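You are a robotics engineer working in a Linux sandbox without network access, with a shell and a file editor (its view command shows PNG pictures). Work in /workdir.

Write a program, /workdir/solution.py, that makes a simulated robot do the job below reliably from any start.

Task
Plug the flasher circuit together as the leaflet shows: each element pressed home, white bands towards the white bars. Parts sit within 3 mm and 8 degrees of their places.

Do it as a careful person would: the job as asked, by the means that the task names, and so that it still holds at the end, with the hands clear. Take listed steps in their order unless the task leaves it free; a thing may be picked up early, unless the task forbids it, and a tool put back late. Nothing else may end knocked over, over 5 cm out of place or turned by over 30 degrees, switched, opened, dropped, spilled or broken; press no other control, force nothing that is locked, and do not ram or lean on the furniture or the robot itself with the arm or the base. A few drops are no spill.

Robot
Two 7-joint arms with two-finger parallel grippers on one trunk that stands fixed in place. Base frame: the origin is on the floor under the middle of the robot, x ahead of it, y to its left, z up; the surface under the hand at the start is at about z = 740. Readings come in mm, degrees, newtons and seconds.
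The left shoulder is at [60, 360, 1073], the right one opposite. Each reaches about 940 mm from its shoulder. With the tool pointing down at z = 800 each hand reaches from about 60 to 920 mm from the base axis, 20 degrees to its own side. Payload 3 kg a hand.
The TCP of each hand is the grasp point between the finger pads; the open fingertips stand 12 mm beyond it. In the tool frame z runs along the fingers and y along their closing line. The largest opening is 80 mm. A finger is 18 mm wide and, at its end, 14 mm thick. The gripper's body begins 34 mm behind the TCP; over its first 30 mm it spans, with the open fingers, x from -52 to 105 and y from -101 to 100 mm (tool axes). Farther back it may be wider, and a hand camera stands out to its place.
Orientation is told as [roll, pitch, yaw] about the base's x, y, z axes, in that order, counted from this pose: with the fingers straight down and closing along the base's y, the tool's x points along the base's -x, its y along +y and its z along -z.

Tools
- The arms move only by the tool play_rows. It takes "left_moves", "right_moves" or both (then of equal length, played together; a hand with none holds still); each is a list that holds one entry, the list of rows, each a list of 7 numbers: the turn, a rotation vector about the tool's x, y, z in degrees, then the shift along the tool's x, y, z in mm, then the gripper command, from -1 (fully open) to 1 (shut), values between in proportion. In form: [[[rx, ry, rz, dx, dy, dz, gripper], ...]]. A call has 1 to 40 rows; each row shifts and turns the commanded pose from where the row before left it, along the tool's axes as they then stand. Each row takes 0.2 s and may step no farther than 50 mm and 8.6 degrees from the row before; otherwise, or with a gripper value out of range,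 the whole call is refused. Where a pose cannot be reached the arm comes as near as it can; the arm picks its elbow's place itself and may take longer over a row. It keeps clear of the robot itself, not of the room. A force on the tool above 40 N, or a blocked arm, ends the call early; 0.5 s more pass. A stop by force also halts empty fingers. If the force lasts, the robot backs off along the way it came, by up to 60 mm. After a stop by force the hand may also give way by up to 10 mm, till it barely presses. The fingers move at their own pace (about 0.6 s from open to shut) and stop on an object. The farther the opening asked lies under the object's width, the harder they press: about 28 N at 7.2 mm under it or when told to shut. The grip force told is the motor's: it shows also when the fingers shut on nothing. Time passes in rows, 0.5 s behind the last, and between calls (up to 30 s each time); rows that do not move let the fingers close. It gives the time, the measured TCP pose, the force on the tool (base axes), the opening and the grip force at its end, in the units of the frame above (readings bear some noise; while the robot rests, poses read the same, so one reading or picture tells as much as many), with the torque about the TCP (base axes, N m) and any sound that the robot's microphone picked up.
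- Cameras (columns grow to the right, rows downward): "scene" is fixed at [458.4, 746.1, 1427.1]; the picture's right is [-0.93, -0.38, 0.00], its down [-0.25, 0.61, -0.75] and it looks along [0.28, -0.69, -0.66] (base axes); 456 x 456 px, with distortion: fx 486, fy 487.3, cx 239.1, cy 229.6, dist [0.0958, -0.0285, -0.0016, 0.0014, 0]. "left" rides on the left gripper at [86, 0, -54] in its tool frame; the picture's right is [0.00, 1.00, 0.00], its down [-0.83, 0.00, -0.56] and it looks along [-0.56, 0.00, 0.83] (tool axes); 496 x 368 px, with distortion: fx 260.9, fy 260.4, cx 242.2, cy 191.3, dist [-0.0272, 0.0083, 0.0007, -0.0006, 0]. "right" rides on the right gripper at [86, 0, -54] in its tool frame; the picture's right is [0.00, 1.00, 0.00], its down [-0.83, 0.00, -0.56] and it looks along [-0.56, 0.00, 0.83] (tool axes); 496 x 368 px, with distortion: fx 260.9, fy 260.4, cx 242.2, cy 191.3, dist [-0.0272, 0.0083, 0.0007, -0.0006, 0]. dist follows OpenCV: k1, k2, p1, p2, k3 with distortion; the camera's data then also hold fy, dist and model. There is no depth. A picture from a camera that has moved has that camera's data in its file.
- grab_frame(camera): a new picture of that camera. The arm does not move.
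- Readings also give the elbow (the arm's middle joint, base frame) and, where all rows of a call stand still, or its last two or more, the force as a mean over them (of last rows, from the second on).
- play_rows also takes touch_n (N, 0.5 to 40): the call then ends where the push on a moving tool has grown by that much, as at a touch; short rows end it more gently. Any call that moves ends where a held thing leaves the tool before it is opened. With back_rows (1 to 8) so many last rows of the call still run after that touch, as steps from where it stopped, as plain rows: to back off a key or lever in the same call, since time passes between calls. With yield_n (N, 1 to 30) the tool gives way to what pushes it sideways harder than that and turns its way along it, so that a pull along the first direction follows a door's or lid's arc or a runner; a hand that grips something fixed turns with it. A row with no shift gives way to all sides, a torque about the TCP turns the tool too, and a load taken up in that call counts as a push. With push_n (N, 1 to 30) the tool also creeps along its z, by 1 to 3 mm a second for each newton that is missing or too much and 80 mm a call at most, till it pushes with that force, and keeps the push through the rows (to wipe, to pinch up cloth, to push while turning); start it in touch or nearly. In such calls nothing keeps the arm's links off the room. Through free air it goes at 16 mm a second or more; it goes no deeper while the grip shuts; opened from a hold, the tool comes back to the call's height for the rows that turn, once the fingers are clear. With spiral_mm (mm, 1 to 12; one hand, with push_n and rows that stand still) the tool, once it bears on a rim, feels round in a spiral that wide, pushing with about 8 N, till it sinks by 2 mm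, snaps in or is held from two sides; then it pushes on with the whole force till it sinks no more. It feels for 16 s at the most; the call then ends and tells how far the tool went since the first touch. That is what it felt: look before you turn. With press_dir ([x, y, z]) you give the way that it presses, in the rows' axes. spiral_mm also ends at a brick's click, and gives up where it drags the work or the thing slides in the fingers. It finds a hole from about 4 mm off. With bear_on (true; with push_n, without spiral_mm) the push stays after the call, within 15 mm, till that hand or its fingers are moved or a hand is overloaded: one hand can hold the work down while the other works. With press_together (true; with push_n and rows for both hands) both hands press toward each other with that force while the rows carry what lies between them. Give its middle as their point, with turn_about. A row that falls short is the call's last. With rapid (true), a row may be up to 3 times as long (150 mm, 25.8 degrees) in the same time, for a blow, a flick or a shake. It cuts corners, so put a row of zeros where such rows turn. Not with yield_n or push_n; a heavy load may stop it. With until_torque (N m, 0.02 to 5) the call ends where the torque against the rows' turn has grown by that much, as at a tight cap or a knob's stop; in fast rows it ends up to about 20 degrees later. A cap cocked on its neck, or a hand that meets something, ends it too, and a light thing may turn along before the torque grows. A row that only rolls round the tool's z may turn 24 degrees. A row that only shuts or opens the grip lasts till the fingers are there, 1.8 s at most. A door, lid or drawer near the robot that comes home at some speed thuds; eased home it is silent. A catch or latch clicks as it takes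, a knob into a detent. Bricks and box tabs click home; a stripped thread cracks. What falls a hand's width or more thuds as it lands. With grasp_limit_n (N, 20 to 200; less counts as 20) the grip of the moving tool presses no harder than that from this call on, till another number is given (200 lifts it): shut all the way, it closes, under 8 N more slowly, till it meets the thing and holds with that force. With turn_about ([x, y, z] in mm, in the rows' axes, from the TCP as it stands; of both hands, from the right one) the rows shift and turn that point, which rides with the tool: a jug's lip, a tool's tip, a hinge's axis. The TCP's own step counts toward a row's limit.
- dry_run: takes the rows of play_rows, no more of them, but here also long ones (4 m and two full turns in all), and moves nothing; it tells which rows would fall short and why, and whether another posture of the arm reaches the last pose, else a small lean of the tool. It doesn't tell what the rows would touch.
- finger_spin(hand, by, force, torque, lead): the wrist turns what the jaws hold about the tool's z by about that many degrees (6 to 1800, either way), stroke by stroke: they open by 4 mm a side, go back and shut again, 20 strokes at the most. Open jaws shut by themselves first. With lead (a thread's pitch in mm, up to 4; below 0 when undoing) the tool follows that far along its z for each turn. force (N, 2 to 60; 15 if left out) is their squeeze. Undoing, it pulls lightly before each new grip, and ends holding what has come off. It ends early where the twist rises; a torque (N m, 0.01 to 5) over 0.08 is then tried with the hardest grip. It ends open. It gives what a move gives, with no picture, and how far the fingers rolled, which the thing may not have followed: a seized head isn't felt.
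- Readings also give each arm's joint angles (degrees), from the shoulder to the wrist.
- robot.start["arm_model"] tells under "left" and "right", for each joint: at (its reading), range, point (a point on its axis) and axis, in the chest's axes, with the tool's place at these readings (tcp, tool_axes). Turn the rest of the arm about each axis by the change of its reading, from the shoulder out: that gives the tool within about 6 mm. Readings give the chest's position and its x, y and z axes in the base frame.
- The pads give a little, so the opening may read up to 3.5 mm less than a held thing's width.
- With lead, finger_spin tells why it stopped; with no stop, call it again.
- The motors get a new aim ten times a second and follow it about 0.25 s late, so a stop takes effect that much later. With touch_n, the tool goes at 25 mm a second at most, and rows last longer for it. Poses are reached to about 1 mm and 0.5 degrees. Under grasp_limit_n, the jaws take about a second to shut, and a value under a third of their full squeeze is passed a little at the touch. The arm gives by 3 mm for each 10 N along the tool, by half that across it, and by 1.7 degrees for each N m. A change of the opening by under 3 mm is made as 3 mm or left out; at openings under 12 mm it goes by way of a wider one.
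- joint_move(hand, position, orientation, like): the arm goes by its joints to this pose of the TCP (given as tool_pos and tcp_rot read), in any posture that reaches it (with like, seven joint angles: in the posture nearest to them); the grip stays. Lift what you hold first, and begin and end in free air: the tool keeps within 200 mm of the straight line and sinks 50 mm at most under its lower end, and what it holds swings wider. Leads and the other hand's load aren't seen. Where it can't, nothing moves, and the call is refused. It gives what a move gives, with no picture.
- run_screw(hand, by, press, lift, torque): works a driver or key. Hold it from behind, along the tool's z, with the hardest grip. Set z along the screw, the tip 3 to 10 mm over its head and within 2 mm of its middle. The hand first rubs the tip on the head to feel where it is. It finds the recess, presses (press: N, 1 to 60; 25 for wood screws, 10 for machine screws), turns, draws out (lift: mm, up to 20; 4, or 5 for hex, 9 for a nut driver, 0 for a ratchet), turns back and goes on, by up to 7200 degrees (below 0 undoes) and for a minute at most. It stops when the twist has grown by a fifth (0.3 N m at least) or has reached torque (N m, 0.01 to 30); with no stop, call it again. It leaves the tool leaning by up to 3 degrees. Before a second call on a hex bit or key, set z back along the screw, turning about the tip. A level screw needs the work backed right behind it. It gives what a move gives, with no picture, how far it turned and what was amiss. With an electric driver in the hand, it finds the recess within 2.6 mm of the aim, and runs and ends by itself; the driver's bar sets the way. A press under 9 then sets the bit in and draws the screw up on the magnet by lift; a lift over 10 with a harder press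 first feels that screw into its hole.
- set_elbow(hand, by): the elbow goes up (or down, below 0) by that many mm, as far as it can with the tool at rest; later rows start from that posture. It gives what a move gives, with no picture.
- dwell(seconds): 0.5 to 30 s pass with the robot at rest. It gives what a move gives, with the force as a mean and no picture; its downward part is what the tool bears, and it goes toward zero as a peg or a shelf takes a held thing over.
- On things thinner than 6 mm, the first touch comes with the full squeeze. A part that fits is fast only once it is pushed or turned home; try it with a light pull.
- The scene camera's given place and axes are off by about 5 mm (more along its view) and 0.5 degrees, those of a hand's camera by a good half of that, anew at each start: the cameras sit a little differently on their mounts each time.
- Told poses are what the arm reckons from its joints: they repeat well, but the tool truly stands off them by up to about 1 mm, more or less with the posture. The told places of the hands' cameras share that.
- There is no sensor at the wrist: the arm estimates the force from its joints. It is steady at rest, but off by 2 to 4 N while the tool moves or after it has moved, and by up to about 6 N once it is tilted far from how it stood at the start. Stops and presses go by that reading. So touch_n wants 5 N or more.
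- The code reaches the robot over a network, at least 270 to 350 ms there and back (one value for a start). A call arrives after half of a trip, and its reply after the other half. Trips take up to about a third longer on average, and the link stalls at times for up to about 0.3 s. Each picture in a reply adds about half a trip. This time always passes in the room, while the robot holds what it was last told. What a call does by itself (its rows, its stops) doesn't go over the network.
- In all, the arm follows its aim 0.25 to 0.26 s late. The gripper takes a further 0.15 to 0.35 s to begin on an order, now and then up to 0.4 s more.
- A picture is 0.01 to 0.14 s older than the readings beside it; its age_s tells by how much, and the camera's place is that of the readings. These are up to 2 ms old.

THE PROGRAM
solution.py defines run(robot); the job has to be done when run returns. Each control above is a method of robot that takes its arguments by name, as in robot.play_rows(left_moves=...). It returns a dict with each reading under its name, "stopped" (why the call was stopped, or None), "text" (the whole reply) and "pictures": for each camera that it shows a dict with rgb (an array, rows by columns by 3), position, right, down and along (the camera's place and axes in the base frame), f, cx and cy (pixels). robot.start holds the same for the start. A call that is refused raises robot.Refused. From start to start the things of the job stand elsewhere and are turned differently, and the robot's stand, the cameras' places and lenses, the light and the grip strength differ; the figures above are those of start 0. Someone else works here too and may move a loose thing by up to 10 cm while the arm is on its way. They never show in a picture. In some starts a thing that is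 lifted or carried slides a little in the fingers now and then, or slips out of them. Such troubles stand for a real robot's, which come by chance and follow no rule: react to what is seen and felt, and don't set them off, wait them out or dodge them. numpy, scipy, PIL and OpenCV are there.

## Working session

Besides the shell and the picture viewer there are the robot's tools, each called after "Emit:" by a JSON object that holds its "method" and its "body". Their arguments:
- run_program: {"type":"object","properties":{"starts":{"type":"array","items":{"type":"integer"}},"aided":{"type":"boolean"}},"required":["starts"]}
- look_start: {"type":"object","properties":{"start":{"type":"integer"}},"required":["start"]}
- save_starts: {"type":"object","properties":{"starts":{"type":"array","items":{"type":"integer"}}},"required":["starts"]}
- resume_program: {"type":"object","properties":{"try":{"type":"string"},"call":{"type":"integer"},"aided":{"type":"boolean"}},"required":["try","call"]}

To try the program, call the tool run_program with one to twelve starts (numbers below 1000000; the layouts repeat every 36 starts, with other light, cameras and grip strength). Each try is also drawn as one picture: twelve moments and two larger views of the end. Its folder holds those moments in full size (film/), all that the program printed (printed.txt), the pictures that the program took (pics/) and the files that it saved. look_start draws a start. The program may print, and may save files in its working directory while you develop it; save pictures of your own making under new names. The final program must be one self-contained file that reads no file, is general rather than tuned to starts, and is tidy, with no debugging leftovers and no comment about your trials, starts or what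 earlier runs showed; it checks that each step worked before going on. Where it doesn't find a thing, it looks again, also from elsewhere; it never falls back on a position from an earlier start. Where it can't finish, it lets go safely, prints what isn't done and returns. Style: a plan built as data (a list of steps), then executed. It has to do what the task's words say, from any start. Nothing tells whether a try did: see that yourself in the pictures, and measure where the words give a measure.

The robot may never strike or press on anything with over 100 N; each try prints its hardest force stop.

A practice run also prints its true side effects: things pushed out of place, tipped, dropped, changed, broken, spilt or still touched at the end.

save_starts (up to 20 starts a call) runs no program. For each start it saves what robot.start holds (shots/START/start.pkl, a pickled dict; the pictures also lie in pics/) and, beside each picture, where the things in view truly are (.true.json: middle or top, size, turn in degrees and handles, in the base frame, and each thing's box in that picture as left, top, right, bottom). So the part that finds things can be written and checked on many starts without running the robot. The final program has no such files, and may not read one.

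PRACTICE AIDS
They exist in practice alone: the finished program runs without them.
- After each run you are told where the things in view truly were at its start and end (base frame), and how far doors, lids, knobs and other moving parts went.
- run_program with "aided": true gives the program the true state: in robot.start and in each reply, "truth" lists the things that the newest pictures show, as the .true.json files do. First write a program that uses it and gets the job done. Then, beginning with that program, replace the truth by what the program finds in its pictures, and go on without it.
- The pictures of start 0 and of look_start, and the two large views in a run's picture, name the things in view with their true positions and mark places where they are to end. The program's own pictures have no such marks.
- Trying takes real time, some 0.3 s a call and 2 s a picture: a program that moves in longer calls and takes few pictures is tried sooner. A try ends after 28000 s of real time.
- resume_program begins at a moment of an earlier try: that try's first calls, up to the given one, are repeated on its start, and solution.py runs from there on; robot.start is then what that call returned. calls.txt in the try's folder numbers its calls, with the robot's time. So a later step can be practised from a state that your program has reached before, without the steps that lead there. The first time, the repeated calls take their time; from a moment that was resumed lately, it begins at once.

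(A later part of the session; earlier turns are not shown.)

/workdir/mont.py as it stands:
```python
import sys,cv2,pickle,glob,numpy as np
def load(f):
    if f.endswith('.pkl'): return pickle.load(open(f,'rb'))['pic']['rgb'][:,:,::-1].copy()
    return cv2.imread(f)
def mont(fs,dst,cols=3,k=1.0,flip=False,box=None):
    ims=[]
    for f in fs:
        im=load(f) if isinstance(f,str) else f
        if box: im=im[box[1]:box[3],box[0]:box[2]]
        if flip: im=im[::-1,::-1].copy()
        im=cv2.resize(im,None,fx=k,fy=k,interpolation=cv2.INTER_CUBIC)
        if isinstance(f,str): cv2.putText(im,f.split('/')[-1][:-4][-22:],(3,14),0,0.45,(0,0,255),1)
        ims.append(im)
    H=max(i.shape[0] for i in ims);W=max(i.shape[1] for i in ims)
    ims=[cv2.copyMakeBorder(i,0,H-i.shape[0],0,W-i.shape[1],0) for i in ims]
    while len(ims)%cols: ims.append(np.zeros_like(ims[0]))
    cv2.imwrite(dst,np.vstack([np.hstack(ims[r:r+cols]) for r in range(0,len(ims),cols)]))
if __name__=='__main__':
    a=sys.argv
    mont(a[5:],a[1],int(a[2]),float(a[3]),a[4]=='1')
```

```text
truly, at the end (base frame, mm): supply block middle [635.0, 137.0, 774.0], turned -89.0 degrees; fuse element middle [697.0, 137.0, 775.0], turned 91.0 degrees; key element middle [727.0, 95.0, 776.0], turned 91.0 degrees; diode element middle [571.0, 95.0, 775.0], turned -90.0 degrees; small resistor element middle [698.0, -90.0, 775.0], turned 90.0 degrees; small resistor element middle [697.0, 50.0, 775.0], turned -90.0 degrees; large resistor element middle [697.0, -43.0, 775.0], turned -90.0 degrees; large resistor element middle [697.0, 3.0, 775.0], turned -90.0 degrees; red lamp element middle [651.0, 50.0, 778.0], turned -90.0 degrees; green lamp element middle [652.0, -90.0, 778.0], turned -90.0 degrees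; capacitor element middle [627.0, 15.0, 777.0], turned 91.0 degrees; capacitor element middle [627.0, -55.0, 777.0], turned 90.0 degrees; transistor element middle [595.0, 50.0, 776.0], turned -90.0 degrees; transistor element middle [596.0, -90.0, 776.0], turned -89.0 degrees; link plug middle [729.0, -20.0, 773.0], turned 91.0 degrees; link plug middle [571.0, -20.0, 773.0], turned -90.0 degrees
  link, left hand: pick, pass, plug
  link, left hand: pick, pass, plug
  link, left hand: pick, pass, plug
  yellow resistor, right hand: pick, plug
  yellow resistor, left hand: pick, pass, plug
  orange resistor, right hand: pick, lay
  orange resistor, right hand: pick, pass, plug
  orange resistor, left hand: pick, lay
  orange resistor, right hand: pick, pass, plug
  capacitor, left hand: pick, lay
  capacitor, left hand: pick, pass, plug
  capacitor, right hand: pick, lay
  capacitor, left hand: pick, pass, plug
  transistor, right hand: pick, lay
  transistor, right hand: pick, pass, plug
  transistor, left hand: pick, lay
  transistor, left hand: pick, pass, plug
  the left arm was stopped on its way: stopped (left hand): the held thing left the tool; the commanded pose is now the measured one
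  transistor, right hand: pick, pass, plug
  the transistor does not lie as expected
  transistor, left hand: pick, pass, plug
  red lamp, right hand: pick, pass, plug
  green lamp, left hand: pick, lay
  green lamp, right hand: pick, pass, plug
  key, right hand: pick, pass, plug
  fuse, left hand: pick, plug
  supply, left hand: pick, lay
  supply, right hand: pick, pass, plug
  diode, right hand: pick, lay
  diode, right hand: pick, pass, plug
  the right arm was stopped on its way: stopped (right hand): the held thing left the tool; the commanded pose is now the measured one
  diode, right hand: pick, pass, plug
All elements are pressed home.

start 174: the program ran to its end; ended at 1444 s after 716 calls; force stops 0; side effects: none; picture: runs/036_start174/film.png
truly, at the start (base frame, mm): supply block middle [810.0, 378.0, 760.0], turned -165.0 degrees; fuse element middle [628.0, -90.0, 755.0], turned 106.0 degrees; key element middle [472.0, 326.0, 749.0], turned -150.0 degrees; diode element middle [702.0, -258.0, 755.0], turned 73.0 degrees; small resistor element middle [546.0, 315.0, 755.0], turned 162.0 degrees; small resistor element middle [687.0, -87.0, 755.0], turned 12.0 degrees; large resistor element middle [784.0, 201.0, 755.0], turned 162.0 degrees; large resistor element middle [636.0, -172.0, 755.0], turned 178.0 degrees; red lamp element middle [491.0, -64.0, 753.0], turned -180.0 degrees; green lamp element middle [615.0, 239.0, 755.0], turned 83.0 degrees; capacitor element middle [702.0, 386.0, 755.0], turned 165.0 degrees; capacitor element middle [784.0, -33.0, 755.0], turned 163.0 degrees; transistor element middle [657.0, -260.0, 755.0], turned -92.0 degrees; transistor element middle [749.0, 243.0, 755.0], turned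 62.0 degrees; link plug middle [801.0, 75.0, 752.0], turned -25.0 degrees; link plug middle [499.0, 72.0, 752.0], turned -61.0 degrees
truly, at the end (base frame, mm): supply block middle [634.0, 186.0, 774.0], turned -90.0 degrees; fuse element middle [696.0, 186.0, 775.0], turned -90.0 degrees; key element middle [726.0, 144.0, 776.0], turned 90.0 degrees; diode element middle [570.0, 144.0, 775.0], turned -90.0 degrees; small resistor element middle [696.0, -41.0, 775.0], turned 90.0 degrees; small resistor element middle [696.0, 99.0, 775.0], turned 90.0 degrees; large resistor element middle [696.0, 52.0, 775.0], turned 90.0 degrees; large resistor element middle [696.0, 6.0, 775.0], turned 90.0 degrees; red lamp element middle [650.0, 99.0, 778.0], turned -90.0 degrees; green lamp element middle [650.0, -41.0, 778.0], turned -90.0 degrees; capacitor element middle [626.0, 64.0, 777.0], turned -90.0 degrees; capacitor element middle [626.0, -6.0, 777.0], turned 91.0 degrees; transistor element middle [594.0, -41.0, 776.0], turned -89.0 degrees; transistor element middle [594.0, 99.0, 776.0], turned -90.0 degrees; link plug middle [570.0, 29.0, 773.0], turned -90.0 degrees; link plug middle [728.0, 29.0, 773.0], turned -90.0 degrees
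  link, right hand: pick, pass, plug
  link, left hand: pick, lay
  the link does not lie as expected
  link, left hand: pick, lay
  link, left hand: pick, pass, plug
  yellow resistor, right hand: pick, lay
  yellow resistor, right hand: pick, pass, plug
  yellow resistor, left hand: pick, lay
  yellow resistor, right hand: pick, pass, plug
  orange resistor, left hand: pick, pass, plug
  orange resistor, right hand: pick, lay
  orange resistor, right hand: pick, pass, plug
  capacitor, left hand: pick, pass, plug
  capacitor, right hand: pick, lay
  capacitor, left hand: pick, pass, plug
  transistor, left hand: pick, lay
  transistor, right hand: pick, pass, plug
  transistor, right hand: pick, lay
  transistor, right hand: pick, pass, plug
  red lamp, right hand: pick, pass, plug
  green lamp, left hand: pick, pass, plug
  key, left hand: pick, lay
  key, right hand: pick, pass, plug
  fuse, right hand: pick, pass, plug
  supply, left hand: pick, pass, plug
  the supply is not in the fingers
  supply, left hand: pick, pass, plug
  supply, right hand: pick, pass, plug
  diode, right hand: pick, lay
  no room to grasp the diode so
  diode, right hand: pick, lay
  diode, right hand: pick, pass, plug
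All elements are pressed home.

start 176: the program ran to its end; ended at 1378 s after 657 calls; force stops 0; side effects: none; picture: runs/036_start176/film.png
truly, at the start (base frame, mm): supply block middle [755.0, 348.0, 760.0], turned -12.0 degrees; fuse element middle [626.0, -175.0, 766.0], turned 90.0 degrees; key element middle [511.0, 31.0, 755.0], turned -174.0 degrees; diode element middle [807.0, -299.0, 755.0], turned -179.0 degrees; small resistor element middle [537.0, 327.0, 755.0], turned -98.0 degrees; small resistor element middle [679.0, -141.0, 755.0], turned -94.0 degrees; large resistor element middle [694.0, 225.0, 765.0], turned -90.0 degrees; large resistor element middle [777.0, -217.0, 755.0], turned -161.0 degrees; red lamp element middle [488.0, -290.0, 753.0], turned -180.0 degrees; green lamp element middle [626.0, 225.0, 768.0], turned -90.0 degrees; capacitor element middle [702.0, 270.0, 755.0], turned 147.0 degrees; capacitor element middle [793.0, -115.0, 755.0], turned -74.0 degrees; transistor element middle [637.0, -307.0, 755.0], turned -110.0 degrees; transistor element middle [788.0, 153.0, 755.0], turned -36.0 degrees; link plug middle [596.0, 341.0, 752.0], turned 75.0 degrees; link plug middle [502.0, -18.0, 752.0], turned 25.0 degrees
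truly, at the end (base frame, mm): supply block middle [635.0, 137.0, 774.0], turned -89.0 degrees; fuse element middle [697.0, 137.0, 775.0], turned -90.0 degrees; key element middle [727.0, 95.0, 776.0], turned 90.0 degrees; diode element middle [571.0, 95.0, 775.0], turned -90.0 degrees; small resistor element middle [697.0, 50.0, 775.0], turned -90.0 degrees; small resistor element middle [698.0, -90.0, 775.0], turned 90.0 degrees; large resistor element middle [698.0, 3.0, 775.0], turned -90.0 degrees; large resistor element middle [698.0, -43.0, 775.0], turned 90.0 degrees; red lamp element middle [651.0, 50.0, 778.0], turned -90.0 degrees; green lamp element middle [652.0, -90.0, 778.0], turned -90.0 degrees; capacitor element middle [628.0, -55.0, 777.0], turned 90.0 degrees; capacitor element middle [628.0, 15.0, 777.0], turned 90.0 degrees; transistor element middle [596.0, -90.0, 776.0], turned -90.0 degrees; transistor element middle [595.0, 50.0, 776.0], turned -90.0 degrees; link plug middle [572.0, -20.0, 773.0], turned 90.0 degrees; link plug middle [730.0, -20.0, 773.0], turned 91.0 degrees
  link, left hand: pick, pass, plug
  link, left hand: pick, lay
  link, left hand: pick, pass, plug
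  yellow resistor, left hand: pick, pass, plug
  yellow resistor, right hand: pick, lay
  yellow resistor, left hand: pick, pass, plug
  orange resistor, left hand: pick, plug
  orange resistor, right hand: pick, lay
  orange resistor, left hand: pick, pass, plug
  capacitor, right hand: pick, lay
  capacitor, left hand: pick, pass, plug
  capacitor, left hand: pick, lay
  capacitor, right hand: pick, pass, plug
  transistor, left hand: pick, lay
  transistor, right hand: pick, pass, plug
  the transistor does not lie as expected
  transistor, left hand: pick, lay
  transistor, right hand: pick, pass, plug
  transistor, right hand: pick, lay
  transistor, right hand: pick, pass, plug
  red lamp, right hand: pick, lay
  red lamp, left hand: pick, pass, plug
  green lamp, left hand: pick, plug
  key, right hand: pick, pass, plug
  fuse, right hand: pick, plug
  supply, left hand: pick, pass, plug
  diode, right hand: pick, pass, plug
  the left arm was stopped on its way: stopped (right hand): the held thing left the tool; the commanded pose is now the measured one
  diode, left hand: pick, pass, plug
All elements are pressed home.

start 177: the program ran to its end; ended at 2766 s after 1296 calls; force stops 0; side effects: none; picture: runs/036_start177/film.png
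truly, at the start (base frame, mm): supply block middle [838.0, 314.0, 760.0], turned -129.0 degrees; fuse element middle [636.0, -97.0, 755.0], turned 179.0 degrees; key element middle [460.0, 274.0, 749.0], turned -130.0 degrees; diode element middle [762.0, -257.0, 755.0], turned 169.0 degrees; small resistor element middle [463.0, 76.0, 749.0], turned -20.0 degrees; small resistor element middle [744.0, -125.0, 765.0], turned -90.0 degrees; large resistor element middle [776.0, 240.0, 755.0], turned -95.0 degrees; large resistor element middle [693.0, -238.0, 755.0], turned 158.0 degrees; red lamp element middle [625.0, -169.0, 755.0], turned -153.0 degrees; green lamp element middle [694.0, 275.0, 768.0], turned -89.0 degrees; capacitor element middle [670.0, 384.0, 755.0], turned 20.0 degrees; capacitor element middle [837.0, -89.0, 755.0], turned -45.0 degrees; transistor element middle [838.0, -162.0, 755.0], turned 46.0 degrees; transistor element middle [818.0, 275.0, 766.0], turned -90.0 degrees; link plug middle [737.0, 383.0, 752.0], turned -77.0 degrees; link plug middle [496.0, -188.0, 746.0], turned -30.0 degrees
truly, at the end (base frame, mm): supply block middle [685.0, 187.0, 774.0], turned -90.0 degrees; fuse element middle [747.0, 187.0, 775.0], turned 90.0 degrees; key element middle [777.0, 145.0, 776.0], turned -90.0 degrees; diode element middle [621.0, 145.0, 775.0], turned -90.0 degrees; small resistor element middle [747.0, -40.0, 775.0], turned 90.0 degrees; small resistor element middle [747.0, 100.0, 775.0], turned 90.0 degrees; large resistor element middle [747.0, 53.0, 775.0], turned -90.0 degrees; large resistor element middle [747.0, 7.0, 775.0], turned -90.0 degrees; red lamp element middle [701.0, 100.0, 778.0], turned -89.0 degrees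; green lamp element middle [701.0, -40.0, 778.0], turned -90.0 degrees; capacitor element middle [677.0, 65.0, 777.0], turned 90.0 degrees; capacitor element middle [677.0, -5.0, 777.0], turned 91.0 degrees; transistor element middle [645.0, -40.0, 776.0], turned -90.0 degrees; transistor element middle [645.0, 100.0, 776.0], turned -90.0 degrees; link plug middle [488.0, -37.0, 755.0], turned 55.0 degrees; link plug middle [779.0, 30.0, 773.0], turned -90.0 degrees
  link, right hand: pick, pass, plug
  link, left hand: pick, lay
  the left arm was stopped on its way: stopped (left hand): the held thing left the tool; the commanded pose is now the measured one
  link, right hand: pick, lay
  the link does not lie as expected
Step place failed: the link could not be plugged in
  yellow resistor, right hand: pick, plug
  yellow resistor, left hand: pick, pass, plug
  orange resistor, left hand: pick, lay
  orange resistor, right hand: pick, pass, plug
  the left arm was stopped on its way: stopped (left hand): the held thing left the tool; the commanded pose is now the measured one
  orange resistor, right hand: pick, pass, plug
  orange resistor, right hand: pick, lay
  orange resistor, left hand: pick, pass, plug
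  capacitor, left hand: pick, pass, plug
  capacitor, right hand: pick, lay
  capacitor, left hand: pick, pass, plug
  the fingers did not get round the capacitor
  capacitor, right hand: pick, pass, plug
  transistor, left hand: pick, plug
  transistor, right hand: pick, lay
  the transistor does not lie as expected
  transistor, right hand: pick, lay
  transistor, left hand: pick, pass, plug
  red lamp, right hand: pick, lay
  red lamp, right hand: pick, pass, plug
  the fingers did not get round the red lamp
  red lamp, right hand: pick, pass, plug
  the fingers did not get round the red lamp
  red lamp, right hand: pick, pass, plug
  the fingers did not get round the red lamp
  red lamp, right hand: pick, pass, plug
  green lamp, left hand: pick, plug
  key, right hand: pick, pass, plug
  fuse, right hand: pick, lay
  fuse, right hand: pick, pass, plug
  the fingers did not get round the fuse
  fuse, left hand: pick, plug
  fuse, right hand: pick, pass, plug
  supply, left hand: pick, lay
  supply, right hand: pick, pass, plug
  diode, right hand: pick, lay
  diode, right hand: pick, pass, plug
Step place failed: no link is to be seen
Not done: link at (-78, -45) is not plugged in

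start 179: the program ran to its end; ended at 1279 s after 591 calls; force stops 0; side effects: none; picture: runs/036_start179/film.png
truly, at the start (base frame, mm): supply block middle [768.0, 350.0, 764.0], turned -90.0 degrees; fuse element middle [626.0, -125.0, 766.0], turned 90.0 degrees; key element middle [504.0, 118.0, 755.0], turned 131.0 degrees; diode element middle [725.0, -169.0, 755.0], turned -8.0 degrees; small resistor element middle [517.0, 305.0, 755.0], turned 156.0 degrees; small resistor element middle [794.0, -46.0, 755.0], turned -46.0 degrees; large resistor element middle [673.0, 285.0, 765.0], turned -9.0 degrees; large resistor element middle [605.0, -189.0, 765.0], turned -11.0 degrees; red lamp element middle [518.0, 20.0, 755.0], turned -35.0 degrees; green lamp element middle [598.0, 244.0, 755.0], turned -101.0 degrees; capacitor element middle [801.0, 305.0, 755.0], turned -4.0 degrees; capacitor element middle [768.0, -125.0, 767.0], turned 0.0 degrees; transistor element middle [771.0, -241.0, 755.0], turned -28.0 degrees; transistor element middle [785.0, 46.0, 755.0], turned 91.0 degrees; link plug middle [672.0, 320.0, 752.0], turned 103.0 degrees; link plug middle [540.0, -170.0, 752.0], turned -93.0 degrees
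truly, at the end (base frame, mm): supply block middle [636.0, 186.0, 774.0], turned -90.0 degrees; fuse element middle [698.0, 186.0, 775.0], turned 90.0 degrees; key element middle [727.0, 143.0, 776.0], turned 90.0 degrees; diode element middle [571.0, 144.0, 775.0], turned -90.0 degrees; small resistor element middle [697.0, 99.0, 775.0], turned -90.0 degrees; small resistor element middle [696.0, -41.0, 775.0], turned -91.0 degrees; large resistor element middle [697.0, 52.0, 775.0], turned -90.0 degrees; large resistor element middle [696.0, 6.0, 775.0], turned -90.0 degrees; red lamp element middle [651.0, 99.0, 778.0], turned -90.0 degrees; green lamp element middle [650.0, -41.0, 778.0], turned -90.0 degrees; capacitor element middle [626.0, -6.0, 777.0], turned 90.0 degrees; capacitor element middle [627.0, 64.0, 777.0], turned -90.0 degrees; transistor element middle [594.0, -41.0, 776.0], turned -90.0 degrees; transistor element middle [595.0, 99.0, 776.0], turned -91.0 degrees; link plug middle [728.0, 28.0, 773.0], turned -90.0 degrees; link plug middle [570.0, 29.0, 773.0], turned 90.0 degrees
  link, left hand: pick, lay
  link, left hand: pick, pass, plug
  link, right hand: pick, lay
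  link, left hand: pick, pass, plug
  the link does not lie as expected
  link, right hand: pick, pass, plug
  the link does not lie as expected
  link, right hand: pick, pass, plug
  yellow resistor, left hand: pick, pass, plug
  yellow resistor, right hand: pick, lay
  yellow resistor, left hand: pick, pass, plug
  orange resistor, left hand: pick, plug
  orange resistor, right hand: pick, plug
  capacitor, right hand: pick, plug
  capacitor, left hand: pick, lay
  capacitor, right hand: pick, pass, plug
  transistor, left hand: pick, lay
  transistor, right hand: pick, pass, plug
  transistor, right hand: pick, lay
  transistor, right hand: pick, pass, plug
  red lamp, right hand: pick, pass, plug
  green lamp, left hand: pick, pass, plug
  key, right hand: pick, pass, plug
  fuse, left hand: pick, plug
  supply, left hand: pick, plug
  the supply does not lie as expected
  supply, left hand: pick, plug
  diode, right hand: pick, pass, plug
All elements are pressed home.

start 150: the program ran to its end; ended at 1284 s after 588 calls; force stops 0; side effects: none; picture: runs/036_start150/film.png
truly, at the start (base frame, mm): supply block middle [753.0, 278.0, 762.0], turned -93.0 degrees; fuse element middle [654.0, -216.0, 766.0], turned 153.0 degrees; key element middle [575.0, 286.0, 755.0], turned -165.0 degrees; diode element middle [649.0, -351.0, 755.0], turned 90.0 degrees; small resistor element middle [491.0, 209.0, 753.0], turned -180.0 degrees; small resistor element middle [714.0, -196.0, 755.0], turned 94.0 degrees; large resistor element middle [694.0, 175.0, 765.0], turned -90.0 degrees; large resistor element middle [598.0, -362.0, 755.0], turned -102.0 degrees; red lamp element middle [420.0, -81.0, 749.0], turned -95.0 degrees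; green lamp element middle [621.0, 138.0, 755.0], turned -51.0 degrees; capacitor element middle [644.0, 243.0, 767.0], turned 134.0 degrees; capacitor element middle [782.0, -18.0, 755.0], turned 95.0 degrees; transistor element middle [814.0, -346.0, 755.0], turned -5.0 degrees; transistor element middle [768.0, 175.0, 766.0], turned -90.0 degrees; link plug middle [817.0, 297.0, 752.0], turned -50.0 degrees; link plug middle [557.0, -269.0, 752.0], turned 112.0 degrees
truly, at the end (base frame, mm): supply block middle [636.0, 87.0, 774.0], turned -90.0 degrees; fuse element middle [698.0, 86.0, 775.0], turned 90.0 degrees; key element middle [728.0, 44.0, 776.0], turned -90.0 degrees; diode element middle [572.0, 45.0, 775.0], turned -91.0 degrees; small resistor element middle [698.0, -1.0, 775.0], turned -90.0 degrees; small resistor element middle [697.0, -141.0, 775.0], turned 90.0 degrees; large resistor element middle [697.0, -48.0, 775.0], turned 89.0 degrees; large resistor element middle [697.0, -94.0, 775.0], turned -90.0 degrees; red lamp element middle [652.0, 0.0, 778.0], turned -90.0 degrees; green lamp element middle [651.0, -140.0, 778.0], turned -89.0 degrees; capacitor element middle [627.0, -35.0, 777.0], turned 90.0 degrees; capacitor element middle [627.0, -105.0, 777.0], turned -90.0 degrees; transistor element middle [595.0, -140.0, 776.0], turned -90.0 degrees; transistor element middle [596.0, 0.0, 776.0], turned -91.0 degrees; link plug middle [729.0, -71.0, 773.0], turned -90.0 degrees; link plug middle [571.0, -70.0, 773.0], turned -91.0 degrees
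  link, left hand: pick, lay
  link, left hand: pick, pass, plug
  link, right hand: pick, lay
  link, right hand: pick, pass, plug
  yellow resistor, left hand: pick, pass, plug
  yellow resistor, right hand: pick, lay
  yellow resistor, left hand: pick, pass, plug
  orange resistor, left hand: pick, plug
  orange resistor, right hand: pick, lay
  orange resistor, left hand: pick, pass, plug
  capacitor, left hand: pick, plug
  capacitor, right hand: pick, lay
  capacitor, left hand: pick, pass, plug
  transistor, left hand: pick, plug
  transistor, right hand: pick, pass, plug
  no room to grasp the transistor so
  transistor, right hand: pick, pass, plug
  red lamp, left hand: pick, pass, plug
  green lamp, right hand: pick, lay
  green lamp, left hand: pick, pass, plug
  key, left hand: pick, pass, plug
  fuse, right hand: pick, plug
  supply, left hand: pick, plug
  diode, right hand: pick, lay
  diode, left hand: pick, pass, plug
All elements are pressed home.

start 152: the program ran to its end; ended at 1338 s after 623 calls; force stops 0; side effects: none; picture: runs/036_start152/film.png
truly, at the start (base frame, mm): supply block middle [768.0, 350.0, 764.0], turned -90.0 degrees; fuse element middle [626.0, -125.0, 766.0], turned 90.0 degrees; key element middle [514.0, 55.0, 755.0], turned 162.0 degrees; diode element middle [746.0, -200.0, 765.0], turned 176.0 degrees; small resistor element middle [488.0, 167.0, 753.0], turned 180.0 degrees; small resistor element middle [712.0, -88.0, 755.0], turned 95.0 degrees; large resistor element middle [694.0, 275.0, 765.0], turned -90.0 degrees; large resistor element middle [782.0, -263.0, 755.0], turned -83.0 degrees; red lamp element middle [445.0, 67.0, 749.0], turned 19.0 degrees; green lamp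 element middle [604.0, 243.0, 755.0], turned -159.0 degrees; capacitor element middle [798.0, 412.0, 755.0], turned -134.0 degrees; capacitor element middle [794.0, -7.0, 755.0], turned 175.0 degrees; transistor element middle [663.0, -237.0, 755.0], turned 79.0 degrees; transistor element middle [762.0, 294.0, 765.0], turned 48.0 degrees; link plug middle [654.0, 385.0, 752.0], turned -131.0 degrees; link plug middle [524.0, -232.0, 752.0], turned 39.0 degrees
truly, at the end (base frame, mm): supply block middle [635.0, 187.0, 774.0], turned -90.0 degrees; fuse element middle [697.0, 187.0, 775.0], turned 90.0 degrees; key element middle [727.0, 145.0, 776.0], turned -90.0 degrees; diode element middle [571.0, 145.0, 775.0], turned -91.0 degrees; small resistor element middle [697.0, 100.0, 775.0], turned 90.0 degrees; small resistor element middle [696.0, -40.0, 775.0], turned -90.0 degrees; large resistor element middle [696.0, 53.0, 775.0], turned 90.0 degrees; large resistor element middle [696.0, 7.0, 775.0], turned -90.0 degrees; red lamp element middle [651.0, 100.0, 778.0], turned -90.0 degrees; green lamp element middle [650.0, -40.0, 778.0], turned -90.0 degrees; capacitor element middle [627.0, 65.0, 777.0], turned 90.0 degrees; capacitor element middle [626.0, -5.0, 777.0], turned -90.0 degrees; transistor element middle [594.0, -40.0, 776.0], turned -90.0 degrees; transistor element middle [595.0, 100.0, 776.0], turned -90.0 degrees; link plug middle [570.0, 30.0, 773.0], turned 90.0 degrees; link plug middle [728.0, 30.0, 773.0], turned -91.0 degrees
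  link, right hand: pick, lay
  link, right hand: pick, pass, plug
  link, left hand: pick, lay
  link, left hand: pick, pass, plug
  yellow resistor, left hand: pick, pass, plug
  the left arm was stopped on its way: stopped (left hand): the held thing left the tool; the commanded pose is now the measured one
  the yellow resistor is not in the fingers
  yellow resistor, left hand: pick, pass, plug
  yellow resistor, right hand: pick, lay
  yellow resistor, right hand: pick, pass, plug
  orange resistor, left hand: pick, plug
  orange resistor, right hand: pick, lay
  orange resistor, right hand: pick, pass, plug
  capacitor, left hand: pick, lay
  capacitor, left hand: pick, pass, plug
  capacitor, right hand: pick, lay
  capacitor, left hand: pick, pass, plug
  transistor, left hand: pick, plug
  transistor, right hand: pick, lay
  transistor, left hand: pick, pass, plug
  the transistor does not lie as expected
  transistor, right hand: pick, pass, plug
  red lamp, right hand: pick, pass, plug
  green lamp, left hand: pick, lay
  green lamp, left hand: pick, pass, plug
  key, right hand: pick, pass, plug
  fuse, left hand: pick, plug
  supply, left hand: pick, plug
  diode, right hand: pick, plug
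All elements are pressed home.

start 160: the program ran to its end; ended at 1364 s after 642 calls; force stops 0; side effects: none; picture: runs/036_start160/film.png
truly, at the start (base frame, mm): supply block middle [708.0, 266.0, 760.0], turned 56.0 degrees; fuse element middle [785.0, -126.0, 755.0], turned -50.0 degrees; key element middle [481.0, 253.0, 749.0], turned 78.0 degrees; diode element middle [718.0, -286.0, 755.0], turned 167.0 degrees; small resistor element middle [444.0, 88.0, 749.0], turned -6.0 degrees; small resistor element middle [649.0, -142.0, 755.0], turned -123.0 degrees; large resistor element middle [694.0, 225.0, 765.0], turned -90.0 degrees; large resistor element middle [795.0, -294.0, 755.0], turned -155.0 degrees; red lamp element middle [469.0, -238.0, 749.0], turned -86.0 degrees; green lamp element middle [626.0, 225.0, 768.0], turned -90.0 degrees; capacitor element middle [792.0, 373.0, 753.0], turned 59.0 degrees; capacitor element middle [737.0, -186.0, 767.0], turned -77.0 degrees; transistor element middle [598.0, -314.0, 755.0], turned -73.0 degrees; transistor element middle [783.0, 5.0, 755.0], turned 29.0 degrees; link plug middle [792.0, 261.0, 752.0], turned -171.0 degrees; link plug middle [493.0, 8.0, 747.0], turned -98.0 degrees
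truly, at the end (base frame, mm): supply block middle [636.0, 136.0, 774.0], turned -90.0 degrees; fuse element middle [698.0, 136.0, 775.0], turned -90.0 degrees; key element middle [728.0, 94.0, 776.0], turned -90.0 degrees; diode element middle [572.0, 95.0, 775.0], turned -90.0 degrees; small resistor element middle [697.0, 49.0, 775.0], turned -90.0 degrees; small resistor element middle [697.0, -91.0, 775.0], turned 90.0 degrees; large resistor element middle [697.0, 2.0, 775.0], turned -90.0 degrees; large resistor element middle [697.0, -44.0, 775.0], turned -90.0 degrees; red lamp element middle [651.0, 49.0, 778.0], turned -90.0 degrees; green lamp element middle [651.0, -91.0, 778.0], turned -90.0 degrees; capacitor element middle [627.0, -56.0, 777.0], turned 90.0 degrees; capacitor element middle [627.0, 14.0, 777.0], turned 90.0 degrees; transistor element middle [595.0, -90.0, 776.0], turned -90.0 degrees; transistor element middle [595.0, 50.0, 776.0], turned -90.0 degrees; link plug middle [729.0, -21.0, 773.0], turned 90.0 degrees; link plug middle [571.0, -20.0, 773.0], turned -90.0 degrees
  link, left hand: pick, lay
  link, left hand: pick, pass, plug
  link, right hand: pick, lay
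  link, left hand: pick, pass, plug
  yellow resistor, left hand: pick, pass, plug
  yellow resistor, right hand: pick, lay
  yellow resistor, right hand: pick, pass, plug
  orange resistor, left hand: pick, plug
  orange resistor, right hand: pick, lay
  orange resistor, left hand: pick, pass, plug
  capacitor, right hand: pick, plug
  capacitor, left hand: pick, lay
  capacitor, left hand: pick, pass, plug
  transistor, right hand: pick, lay
  transistor, right hand: pick, pass, plug
  transistor, right hand: pick, lay
  transistor, right hand: pick, pass, plug
  red lamp, right hand: pick, pass, plug
  green lamp, left hand: pick, plug
  key, right hand: pick, pass, plug
  fuse, right hand: pick, lay
  fuse, right hand: pick, pass, plug
  supply, left hand: pick, pass, plug
  diode, right hand: pick, lay
  diode, right hand: pick, pass, plug
All elements are pressed home.

start 161: the program ran to its end; ended at 1522 s after 693 calls; force stops 0; side effects: none; picture: runs/036_start161/film.png
truly, at the start (base frame, mm): supply block middle [780.0, 266.0, 760.0], turned -60.0 degrees; fuse element middle [633.0, -183.0, 766.0], turned 140.0 degrees; key element middle [399.0, 108.0, 749.0], turned -77.0 degrees; diode element middle [643.0, -300.0, 755.0], turned 130.0 degrees; small resistor element middle [431.0, 196.0, 749.0], turned 30.0 degrees; small resistor element middle [694.0, -175.0, 765.0], turned -90.0 degrees; large resistor element middle [722.0, 226.0, 765.0], turned 92.0 degrees; large resistor element middle [882.0, -293.0, 749.0], turned 104.0 degrees; red lamp element middle [503.0, 30.0, 755.0], turned -166.0 degrees; green lamp element middle [782.0, 77.0, 755.0], turned -83.0 degrees; capacitor element middle [645.0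, 334.0, 755.0], turned -35.0 degrees; capacitor element middle [781.0, -102.0, 755.0], turned 101.0 degrees; transistor element middle [738.0, -213.0, 755.0], turned 18.0 degrees; transistor element middle [783.0, 162.0, 755.0], turned -37.0 degrees; link plug middle [683.0, 275.0, 752.0], turned 93.0 degrees; link plug middle [433.0, -58.0, 746.0], turned 82.0 degrees
truly, at the end (base frame, mm): supply block middle [636.0, 137.0, 774.0], turned -90.0 degrees; fuse element middle [698.0, 137.0, 775.0], turned -90.0 degrees; key element middle [728.0, 95.0, 776.0], turned -90.0 degrees; diode element middle [572.0, 95.0, 775.0], turned -90.0 degrees; small resistor element middle [698.0, -90.0, 775.0], turned -90.0 degrees; small resistor element middle [698.0, 50.0, 775.0], turned -90.0 degrees; large resistor element middle [698.0, 3.0, 775.0], turned -90.0 degrees; large resistor element middle [698.0, -43.0, 775.0], turned -90.0 degrees; red lamp element middle [652.0, 50.0, 778.0], turned -90.0 degrees; green lamp element middle [652.0, -90.0, 778.0], turned -90.0 degrees; capacitor element middle [628.0, -55.0, 777.0], turned -91.0 degrees; capacitor element middle [628.0, 15.0, 777.0], turned 90.0 degrees; transistor element middle [596.0, -90.0, 776.0], turned -90.0 degrees; transistor element middle [596.0, 50.0, 776.0], turned -90.0 degrees; link plug middle [572.0, -20.0, 773.0], turned 90.0 degrees; link plug middle [730.0, -20.0, 773.0], turned -90.0 degrees
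  link, left hand: pick, pass, plug
  link, left hand: pick, lay
  link, right hand: pick, pass, plug
  yellow resistor, right hand: pick, plug
  the right arm was stopped on its way: stopped (right hand): the held thing left the tool; the commanded pose is now the measured one
  yellow resistor, right hand: pick, plug
  yellow resistor, left hand: pick, pass, plug
  orange resistor, left hand: pick, plug
  orange resistor, right hand: pick, lay
  orange resistor, right hand: pick, pass, plug
  capacitor, right hand: pick, pass, plug
  capacitor, left hand: pick, lay
  capacitor, right hand: pick, pass, plug
  transistor, left hand: pick, lay
  transistor, left hand: pick, pass, plug
  the transistor is not in the fingers
  transistor, left hand: pick, pass, plug
  the transistor does not lie as expected
  transistor, right hand: pick, pass, plug
  transistor, right hand: pick, lay
  transistor, right hand: pick, pass, plug
  red lamp, right hand: pick, lay
  red lamp, left hand: pick, pass, plug
  green lamp, left hand: pick, lay
  green lamp, right hand: pick, pass, plug
  key, right hand: pick, pass, plug
  fuse, right hand: pick, plug
  supply, left hand: pick, pass, plug
  diode, right hand: pick, lay
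  the right arm was stopped on its way: stopped (right hand): the held thing left the tool; the commanded pose is now the measured one
  diode, right hand: pick, pass, plug
  the right arm was stopped on its way: stopped (right hand): the held thing left the tool; the commanded pose is now the measured one
  diode, left hand: pick, pass, plug
  diode, left hand: pick, pass, plug
All elements are pressed home.
```

```bash
cd /workdir && ls runs/036_start177 && ls runs/036_start177/pics | wc -l && ls runs/036_start177/pics | head -130 | tr '\n' ' '; cat runs/036_start177/pics/$(ls runs/036_start177/pics | grep json | sed -n 40p); grep -n grab runs/036_start177/calls.txt | sed -n 25,90p | tr '\n' ';' | sed 's/ s grab_frame//g'; cat dev.py
```

```text
calls.txt
film
film.png
pics
printed.txt
solution.py
862
000_left.json 000_left.png 000_right.json 000_right.png 000_scene.json 000_scene.png 002_left.json 002_left.png 004_right.json 004_right.png 008_left.json 008_left.png 011_left.json 011_left.png 013_left.json 013_left.png 016_left.json 016_left.png 018_left.json 018_left.png 021_left.json 021_left.png 023_left.json 023_left.png 026_left.json 026_left.png 028_left.json 028_left.png 031_left.json 031_left.png 033_left.json 033_left.png 036_left.json 036_left.png 038_left.json 038_left.png 042_right.json 042_right.png 045_right.json 045_right.png 047_right.json 047_right.png 050_right.json 050_right.png 052_right.json 052_right.png 055_right.json 055_right.png 057_right.json 057_right.png 060_right.json 060_right.png 062_right.json 062_right.png 065_right.json 065_right.png 067_right.json 067_right.png 070_right.json 070_right.png 072_right.json 072_right.png 076_left.json 076_left.png 079_left.json 079_left.png 081_left.json 081_left.png 087_right.json 087_right.png 098_right.json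 098_right.png 099_left.json 099_left.png 1002_right.json 1002_right.png 1005_right.json 1005_right.png 1009_right.json 1009_right.png 1011_right.json 1011_right.png 1014_right.json 1014_right.png 1019_left.json 1019_left.png 1027_left.json 1027_left.png 1034_left.json 1034_left.png 1037_right.json 1037_right.png 1049_right.json 1049_right.png 1050_left.json 1050_left.png 1059_left.json 1059_left.png 1066_left.json 1066_left.png 1069_left.json 1069_left.png 1080_left.json 1080_left.png 1085_right.json 1085_right.png 108_left.json 108_left.png 1096_right.json 1096_right.png 1097_left.json 1097_left.png 1106_left.json 1106_left.png 1112_left.json 1112_left.png 1116_right.json 1116_right.png 1127_right.json 1127_right.png 1132_right.json 1132_right.png 1142_right.json 1142_right.png 1143_left.json 1143_left.png 1152_left.json 1152_left.png 1158_left.json 1158_left.png {"position": [551.2, 84.3, 857.2], "right": [0.7093, -0.7049, -0.002], "down": [-0.4607, -0.4657, 0.7556], "along": [-0.5335, -0.5351, -0.6551], "f": 260.9, "cx": 242.2, "cy": 191.3, "fy": 260.4, "dist": [-0.0272, 0.0083, 0.0007, -0.0006, 0], "model": "radial", "age_s": 0.047}52:52 79.4;54:54 82.2;56:56 84.6;58:58 87.7;61:61 117.4;63:63 120.7;65:65 124.8;69:69 149.2;78:78 169.5;79:79 170.1;87:87 186.5;93:93 199.6;96:96 207.4;104:104 226.4;106:106 231.2;108:108 235.8;110:110 245.0;112:112 248.6;114:114 254.1;117:117 259.5;119:119 261.7;121:121 264.9;123:123 268.1;125:125 271.1;127:127 273.9;129:129 276.0;131:131 279.2;133:133 283.1;135:135 286.0;139:139 294.7;141:141 297.5;143:143 301.4;145:145 304.6;147:147 307.6;149:149 310.5;151:151 312.6;153:153 315.8;155:155 319.7;157:157 322.6;159:159 332.9;161:161 336.0;163:163 338.8;165:165 347.0;167:167 350.0;169:169 352.8;171:171 362.1;173:173 365.0;175:175 367.1;177:177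 371.3;179:179 373.8;181:181 376.9;183:183 385.3;185:185 387.9;187:187 390.2;189:189 395.5;191:191 398.4;193:193 400.4;195:195 407.7;197:197 410.5;199:199 413.6;201:201 425.5;203:203 433.9;205:205 436.7;208:208 446.0;210:210 448.8;212:212 452.0;import glob,pickle,time,os,sys
for _f in sorted(glob.glob('/workdir/src/*.py')): exec(compile(open(_f).read(),_f,'exec'))
np.set_printoptions(precision=2,suppress=True,linewidth=200)
def dataset(s,tags=('over','cal','survey')):
    f=sorted(glob.glob(f'/workdir/runs/*_start{s}/data.pkl'))[-1]
    d=pickle.load(open(f,'rb'));st=d['start'];shots=[]
    for n in d['snaps'][:-1]:
        h=n['cam'];v=View(n['pic'])
        off=View(st['pictures'][h]).camera[:3,3]-(tool_pose(st[h+'_tool_pos'],st[h+'_tcp_rot'])@MOUNT)[:3,3]
        v.tool=shift(-off)@v.camera@inv(MOUNT);v.tag=n['tag'];v.side=h;shots.append((h,v))
    cf=f.replace('data.pkl','cal.pkl')
    if not os.path.exists(cf):
        B=find_board([v for h,v in shots[:2]])
        pickle.dump(calibrate([x for x in shots if x[1].tag!='survey'],B),open(cf,'wb'))
    B,M,A=pickle.load(open(cf,'rb'))
    for h,v in shots: v.tool=shift(A[h])@v.tool;v.camera=v.tool@M[h];v.hands=v.tool@fingers(80.)
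    return B,[v for h,v in shots if v.tag in tags],all_truth(d),st
def ortho(views,plane,xr,yr,k=2,grid=0,med=True):
    xs=np.arange(xr[1],xr[0],-1/k);ys=np.arange(yr[1],yr[0],-1/k)
    P=apply(plane,np.stack(np.meshgrid(xs,ys,[0.],indexing='ij'),-1)[:,:,0]);st=[]
    for v in views:
        px=v.project(P);im=sample(v.rgb,px,cv2.INTER_CUBIC).astype(np.float32);im[~v.inside(px)]=np.nan;st.append(im)
    import warnings;warnings.simplefilter('ignore')
    im=np.nan_to_num(np.nanmedian(st,0)).astype(np.uint8)[:,:,::-1].copy()
    if grid:
        o=im.copy()
        for x in range(int(np.ceil(xr[0]/grid))*grid,int(xr[1]),grid):
            u=int(round((xr[1]-x)*k));cv2.line(o,(0,u),(9999,u),(0,255,0),1)
        for y in range(int(np.ceil(yr[0]/grid))*grid,int(yr[1]),grid):
            u=int(round((yr[1]-y)*k));cv2.line(o,(u,0),(u,9999),(0,255,0),1)
        im=cv2.addWeighted(im,.8,o,.2,0)
        for x in range(int(np.ceil(xr[0]/grid))*grid,int(xr[1]),grid): cv2.putText(im,str(x),(0,int(round((xr[1]-x)*k))-1),0,.33,(0,0,255),1)
        for y in range(int(np.ceil(yr[0]/grid))*grid,int(yr[1]),grid): cv2.putText(im,str(y),(int(round((yr[1]-y)*k))+1,10),0,.33,(0,0,255),1)
    return im
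_C=np.array([[i,j,k] for i in(-1,1) for j in(-1,1) for k in(-1,1)],float)
_E=[(a,b) for a in range(8) for b in range(a) if abs(_C[a]-_C[b]).sum()==2]
def wire(v,boxes,centre=None,half=60,k=4,col=(0,255,0),rgb=None,text=None):
    "boxes: (pose, half sizes)"
    im=(v.rgb if rgb is None else rgb)[:,:,::-1]
    if centre is None: o=np.zeros(2);im=cv2.resize(im,None,fx=k,fy=k,interpolation=cv2.INTER_CUBIC)
    else:
        o=np.round(v.project(np.array(centre,float)))-half
        M=np.array([[k,0,-o[0]*k+(k-1)/2],[0,k,-o[1]*k+(k-1)/2]],float);im=cv2.warpAffine(np.ascontiguousarray(im),M,(int(2*half*k),int(2*half*k)),flags=cv2.INTER_CUBIC)
    raw=im.copy()
    for T in boxes:
        c=apply(inv(T),v.camera[:3,3]);h=np.ones(3)
        for a,b in _E:
            ax=[i for i in range(3) if _C[a][i]==_C[b][i]]
            if not any(c[i]*_C[a][i]>h[i] for i in ax): continue
            P=apply(T,np.linspace(_C[a]*h,_C[b]*h,12))
            if ((P-v.camera[:3,3])@v.camera[:3,2]).min()<10: continue
            p=(v.project(P)-o)*k+(k-1)/2
            cv2.polylines(im,[np.round(p*16).astype(np.int32)],False,col,1,cv2.LINE_AA,4)
    im=cv2.addWeighted(im,.55,raw,.45,0)[::-1,::-1].copy()
    if text: cv2.putText(im,text,(2,11),0,.4,(0,0,255),1)
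    return im
def bx(B,x,y,z):
    return B@shift(np.mean(x),np.mean(y),np.mean(z)),[abs(x[1]-x[0])/2,abs(y[1]-y[0])/2,abs(z[1]-z[0])/2]
from mont import mont
def best_views(V,p,n=4,border=25):
    c=[v for v in V if v.inside(v.project(p),border) and (v.project(p)[1]<270 or 150<v.project(p)[0]<340)]
    return sorted(c,key=lambda v:norm(v.camera[:3,3]-p))[:n]
STARTS=sorted(int(f.split('start')[1].split('/')[0]) for f in glob.glob('/workdir/runs/*/data.pkl'))
TN={'supply':'supply','fuse':'fuse','key':'key','diode':'diode','small':'yellow resistor','large':'orange resistor','red':'red lamp','green':'green lamp','capacitor':'capacitor','transistor':'transistor','link':'link'}
def kind_of(t):
    n=TN.get(t['name'].split()[0]);return next((k for k in KINDS if k.name==n),None)

def all_truth(d):
    out=[]
    for n in d['snaps'][::-1]+[d['start']]:
        for t in n['truth']:
            if kind_of(t) and not any(t['name']==o['name'] and norm(np.subtract(t['centre'],o['centre']))<20 for o in out): out.append(t)
    return out
```

```bash
cd /workdir; ls; wc -l src/*.py solution.py; cat runs/036_start177/printed.txt | head -120
```

```text
__pycache__
ba0.py
bd0.py
boards.pkl
build.py
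col.pkl
collect.py
dev.py
devhook.py
exp1.py
exp2.py
exp3.py
exp4.py
exp5.py
exp6.py
exp_pull.py
exp_tip.py
geo.py
hold.pkl
hold.txt
kin0.py
lg.py
lib0.py
m1.txt
m2.txt
mock.py
mockv.py
mont.py
parts0.pkl
parts1.pkl
parts10.pkl
parts11.pkl
parts13.pkl
parts14.pkl
parts15.pkl
parts19.pkl
parts2.pkl
parts25.pkl
parts3.pkl
parts30.pkl
parts31.pkl
parts34.pkl
parts4.pkl
parts5.pkl
pics
rec.py
rows0.pkl
rows13.pkl
runs
shots
solution.py
src
src_014
src_018
src_030
src_033
src_034_tip
src_035
src_036
start0
t.py
t_ba.py
t_fit.py
t_hard.py
t_hold.py
t_link.py
t_link2.py
t_off.py
t_plan.py
t_pro.py
t_ref.py
t_rows.py
t_search.py
t_see.py
t_shove.py
t_stat.py
t_why.py
tr.sh
up.py
v
wedge1.pkl
wedge10.pkl
wedge11.pkl
wedge29.pkl
wedge9.pkl
wx.py
   274 src/10_base.py
   107 src/15_kit.py
   103 src/20_board.py
   415 src/30_sight.py
   371 src/40_plan.py
   135 src/50_arms.py
   568 src/60_job.py
  1973 solution.py
  3946 total
  link, right hand: pick, pass, plug
  link, left hand: pick, lay
  the left arm was stopped on its way: stopped (left hand): the held thing left the tool; the commanded pose is now the measured one
  link, right hand: pick, lay
  the link does not lie as expected
Step place failed: the link could not be plugged in
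  yellow resistor, right hand: pick, plug
  yellow resistor, left hand: pick, pass, plug
  orange resistor, left hand: pick, lay
  orange resistor, right hand: pick, pass, plug
  the left arm was stopped on its way: stopped (left hand): the held thing left the tool; the commanded pose is now the measured one
  orange resistor, right hand: pick, pass, plug
  orange resistor, right hand: pick, lay
  orange resistor, left hand: pick, pass, plug
  capacitor, left hand: pick, pass, plug
  capacitor, right hand: pick, lay
  capacitor, left hand: pick, pass, plug
  the fingers did not get round the capacitor
  capacitor, right hand: pick, pass, plug
  transistor, left hand: pick, plug
  transistor, right hand: pick, lay
  the transistor does not lie as expected
  transistor, right hand: pick, lay
  transistor, left hand: pick, pass, plug
  red lamp, right hand: pick, lay
  red lamp, right hand: pick, pass, plug
  the fingers did not get round the red lamp
  red lamp, right hand: pick, pass, plug
  the fingers did not get round the red lamp
  red lamp, right hand: pick, pass, plug
  the fingers did not get round the red lamp
  red lamp, right hand: pick, pass, plug
  green lamp, left hand: pick, plug
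  key, right hand: pick, pass, plug
  fuse, right hand: pick, lay
  fuse, right hand: pick, pass, plug
  the fingers did not get round the fuse
  fuse, left hand: pick, plug
  fuse, right hand: pick, pass, plug
  supply, left hand: pick, lay
  supply, right hand: pick, pass, plug
  diode, right hand: pick, lay
  diode, right hand: pick, pass, plug
Step place failed: no link is to be seen
Not done: link at (-78, -45) is not plugged in
```

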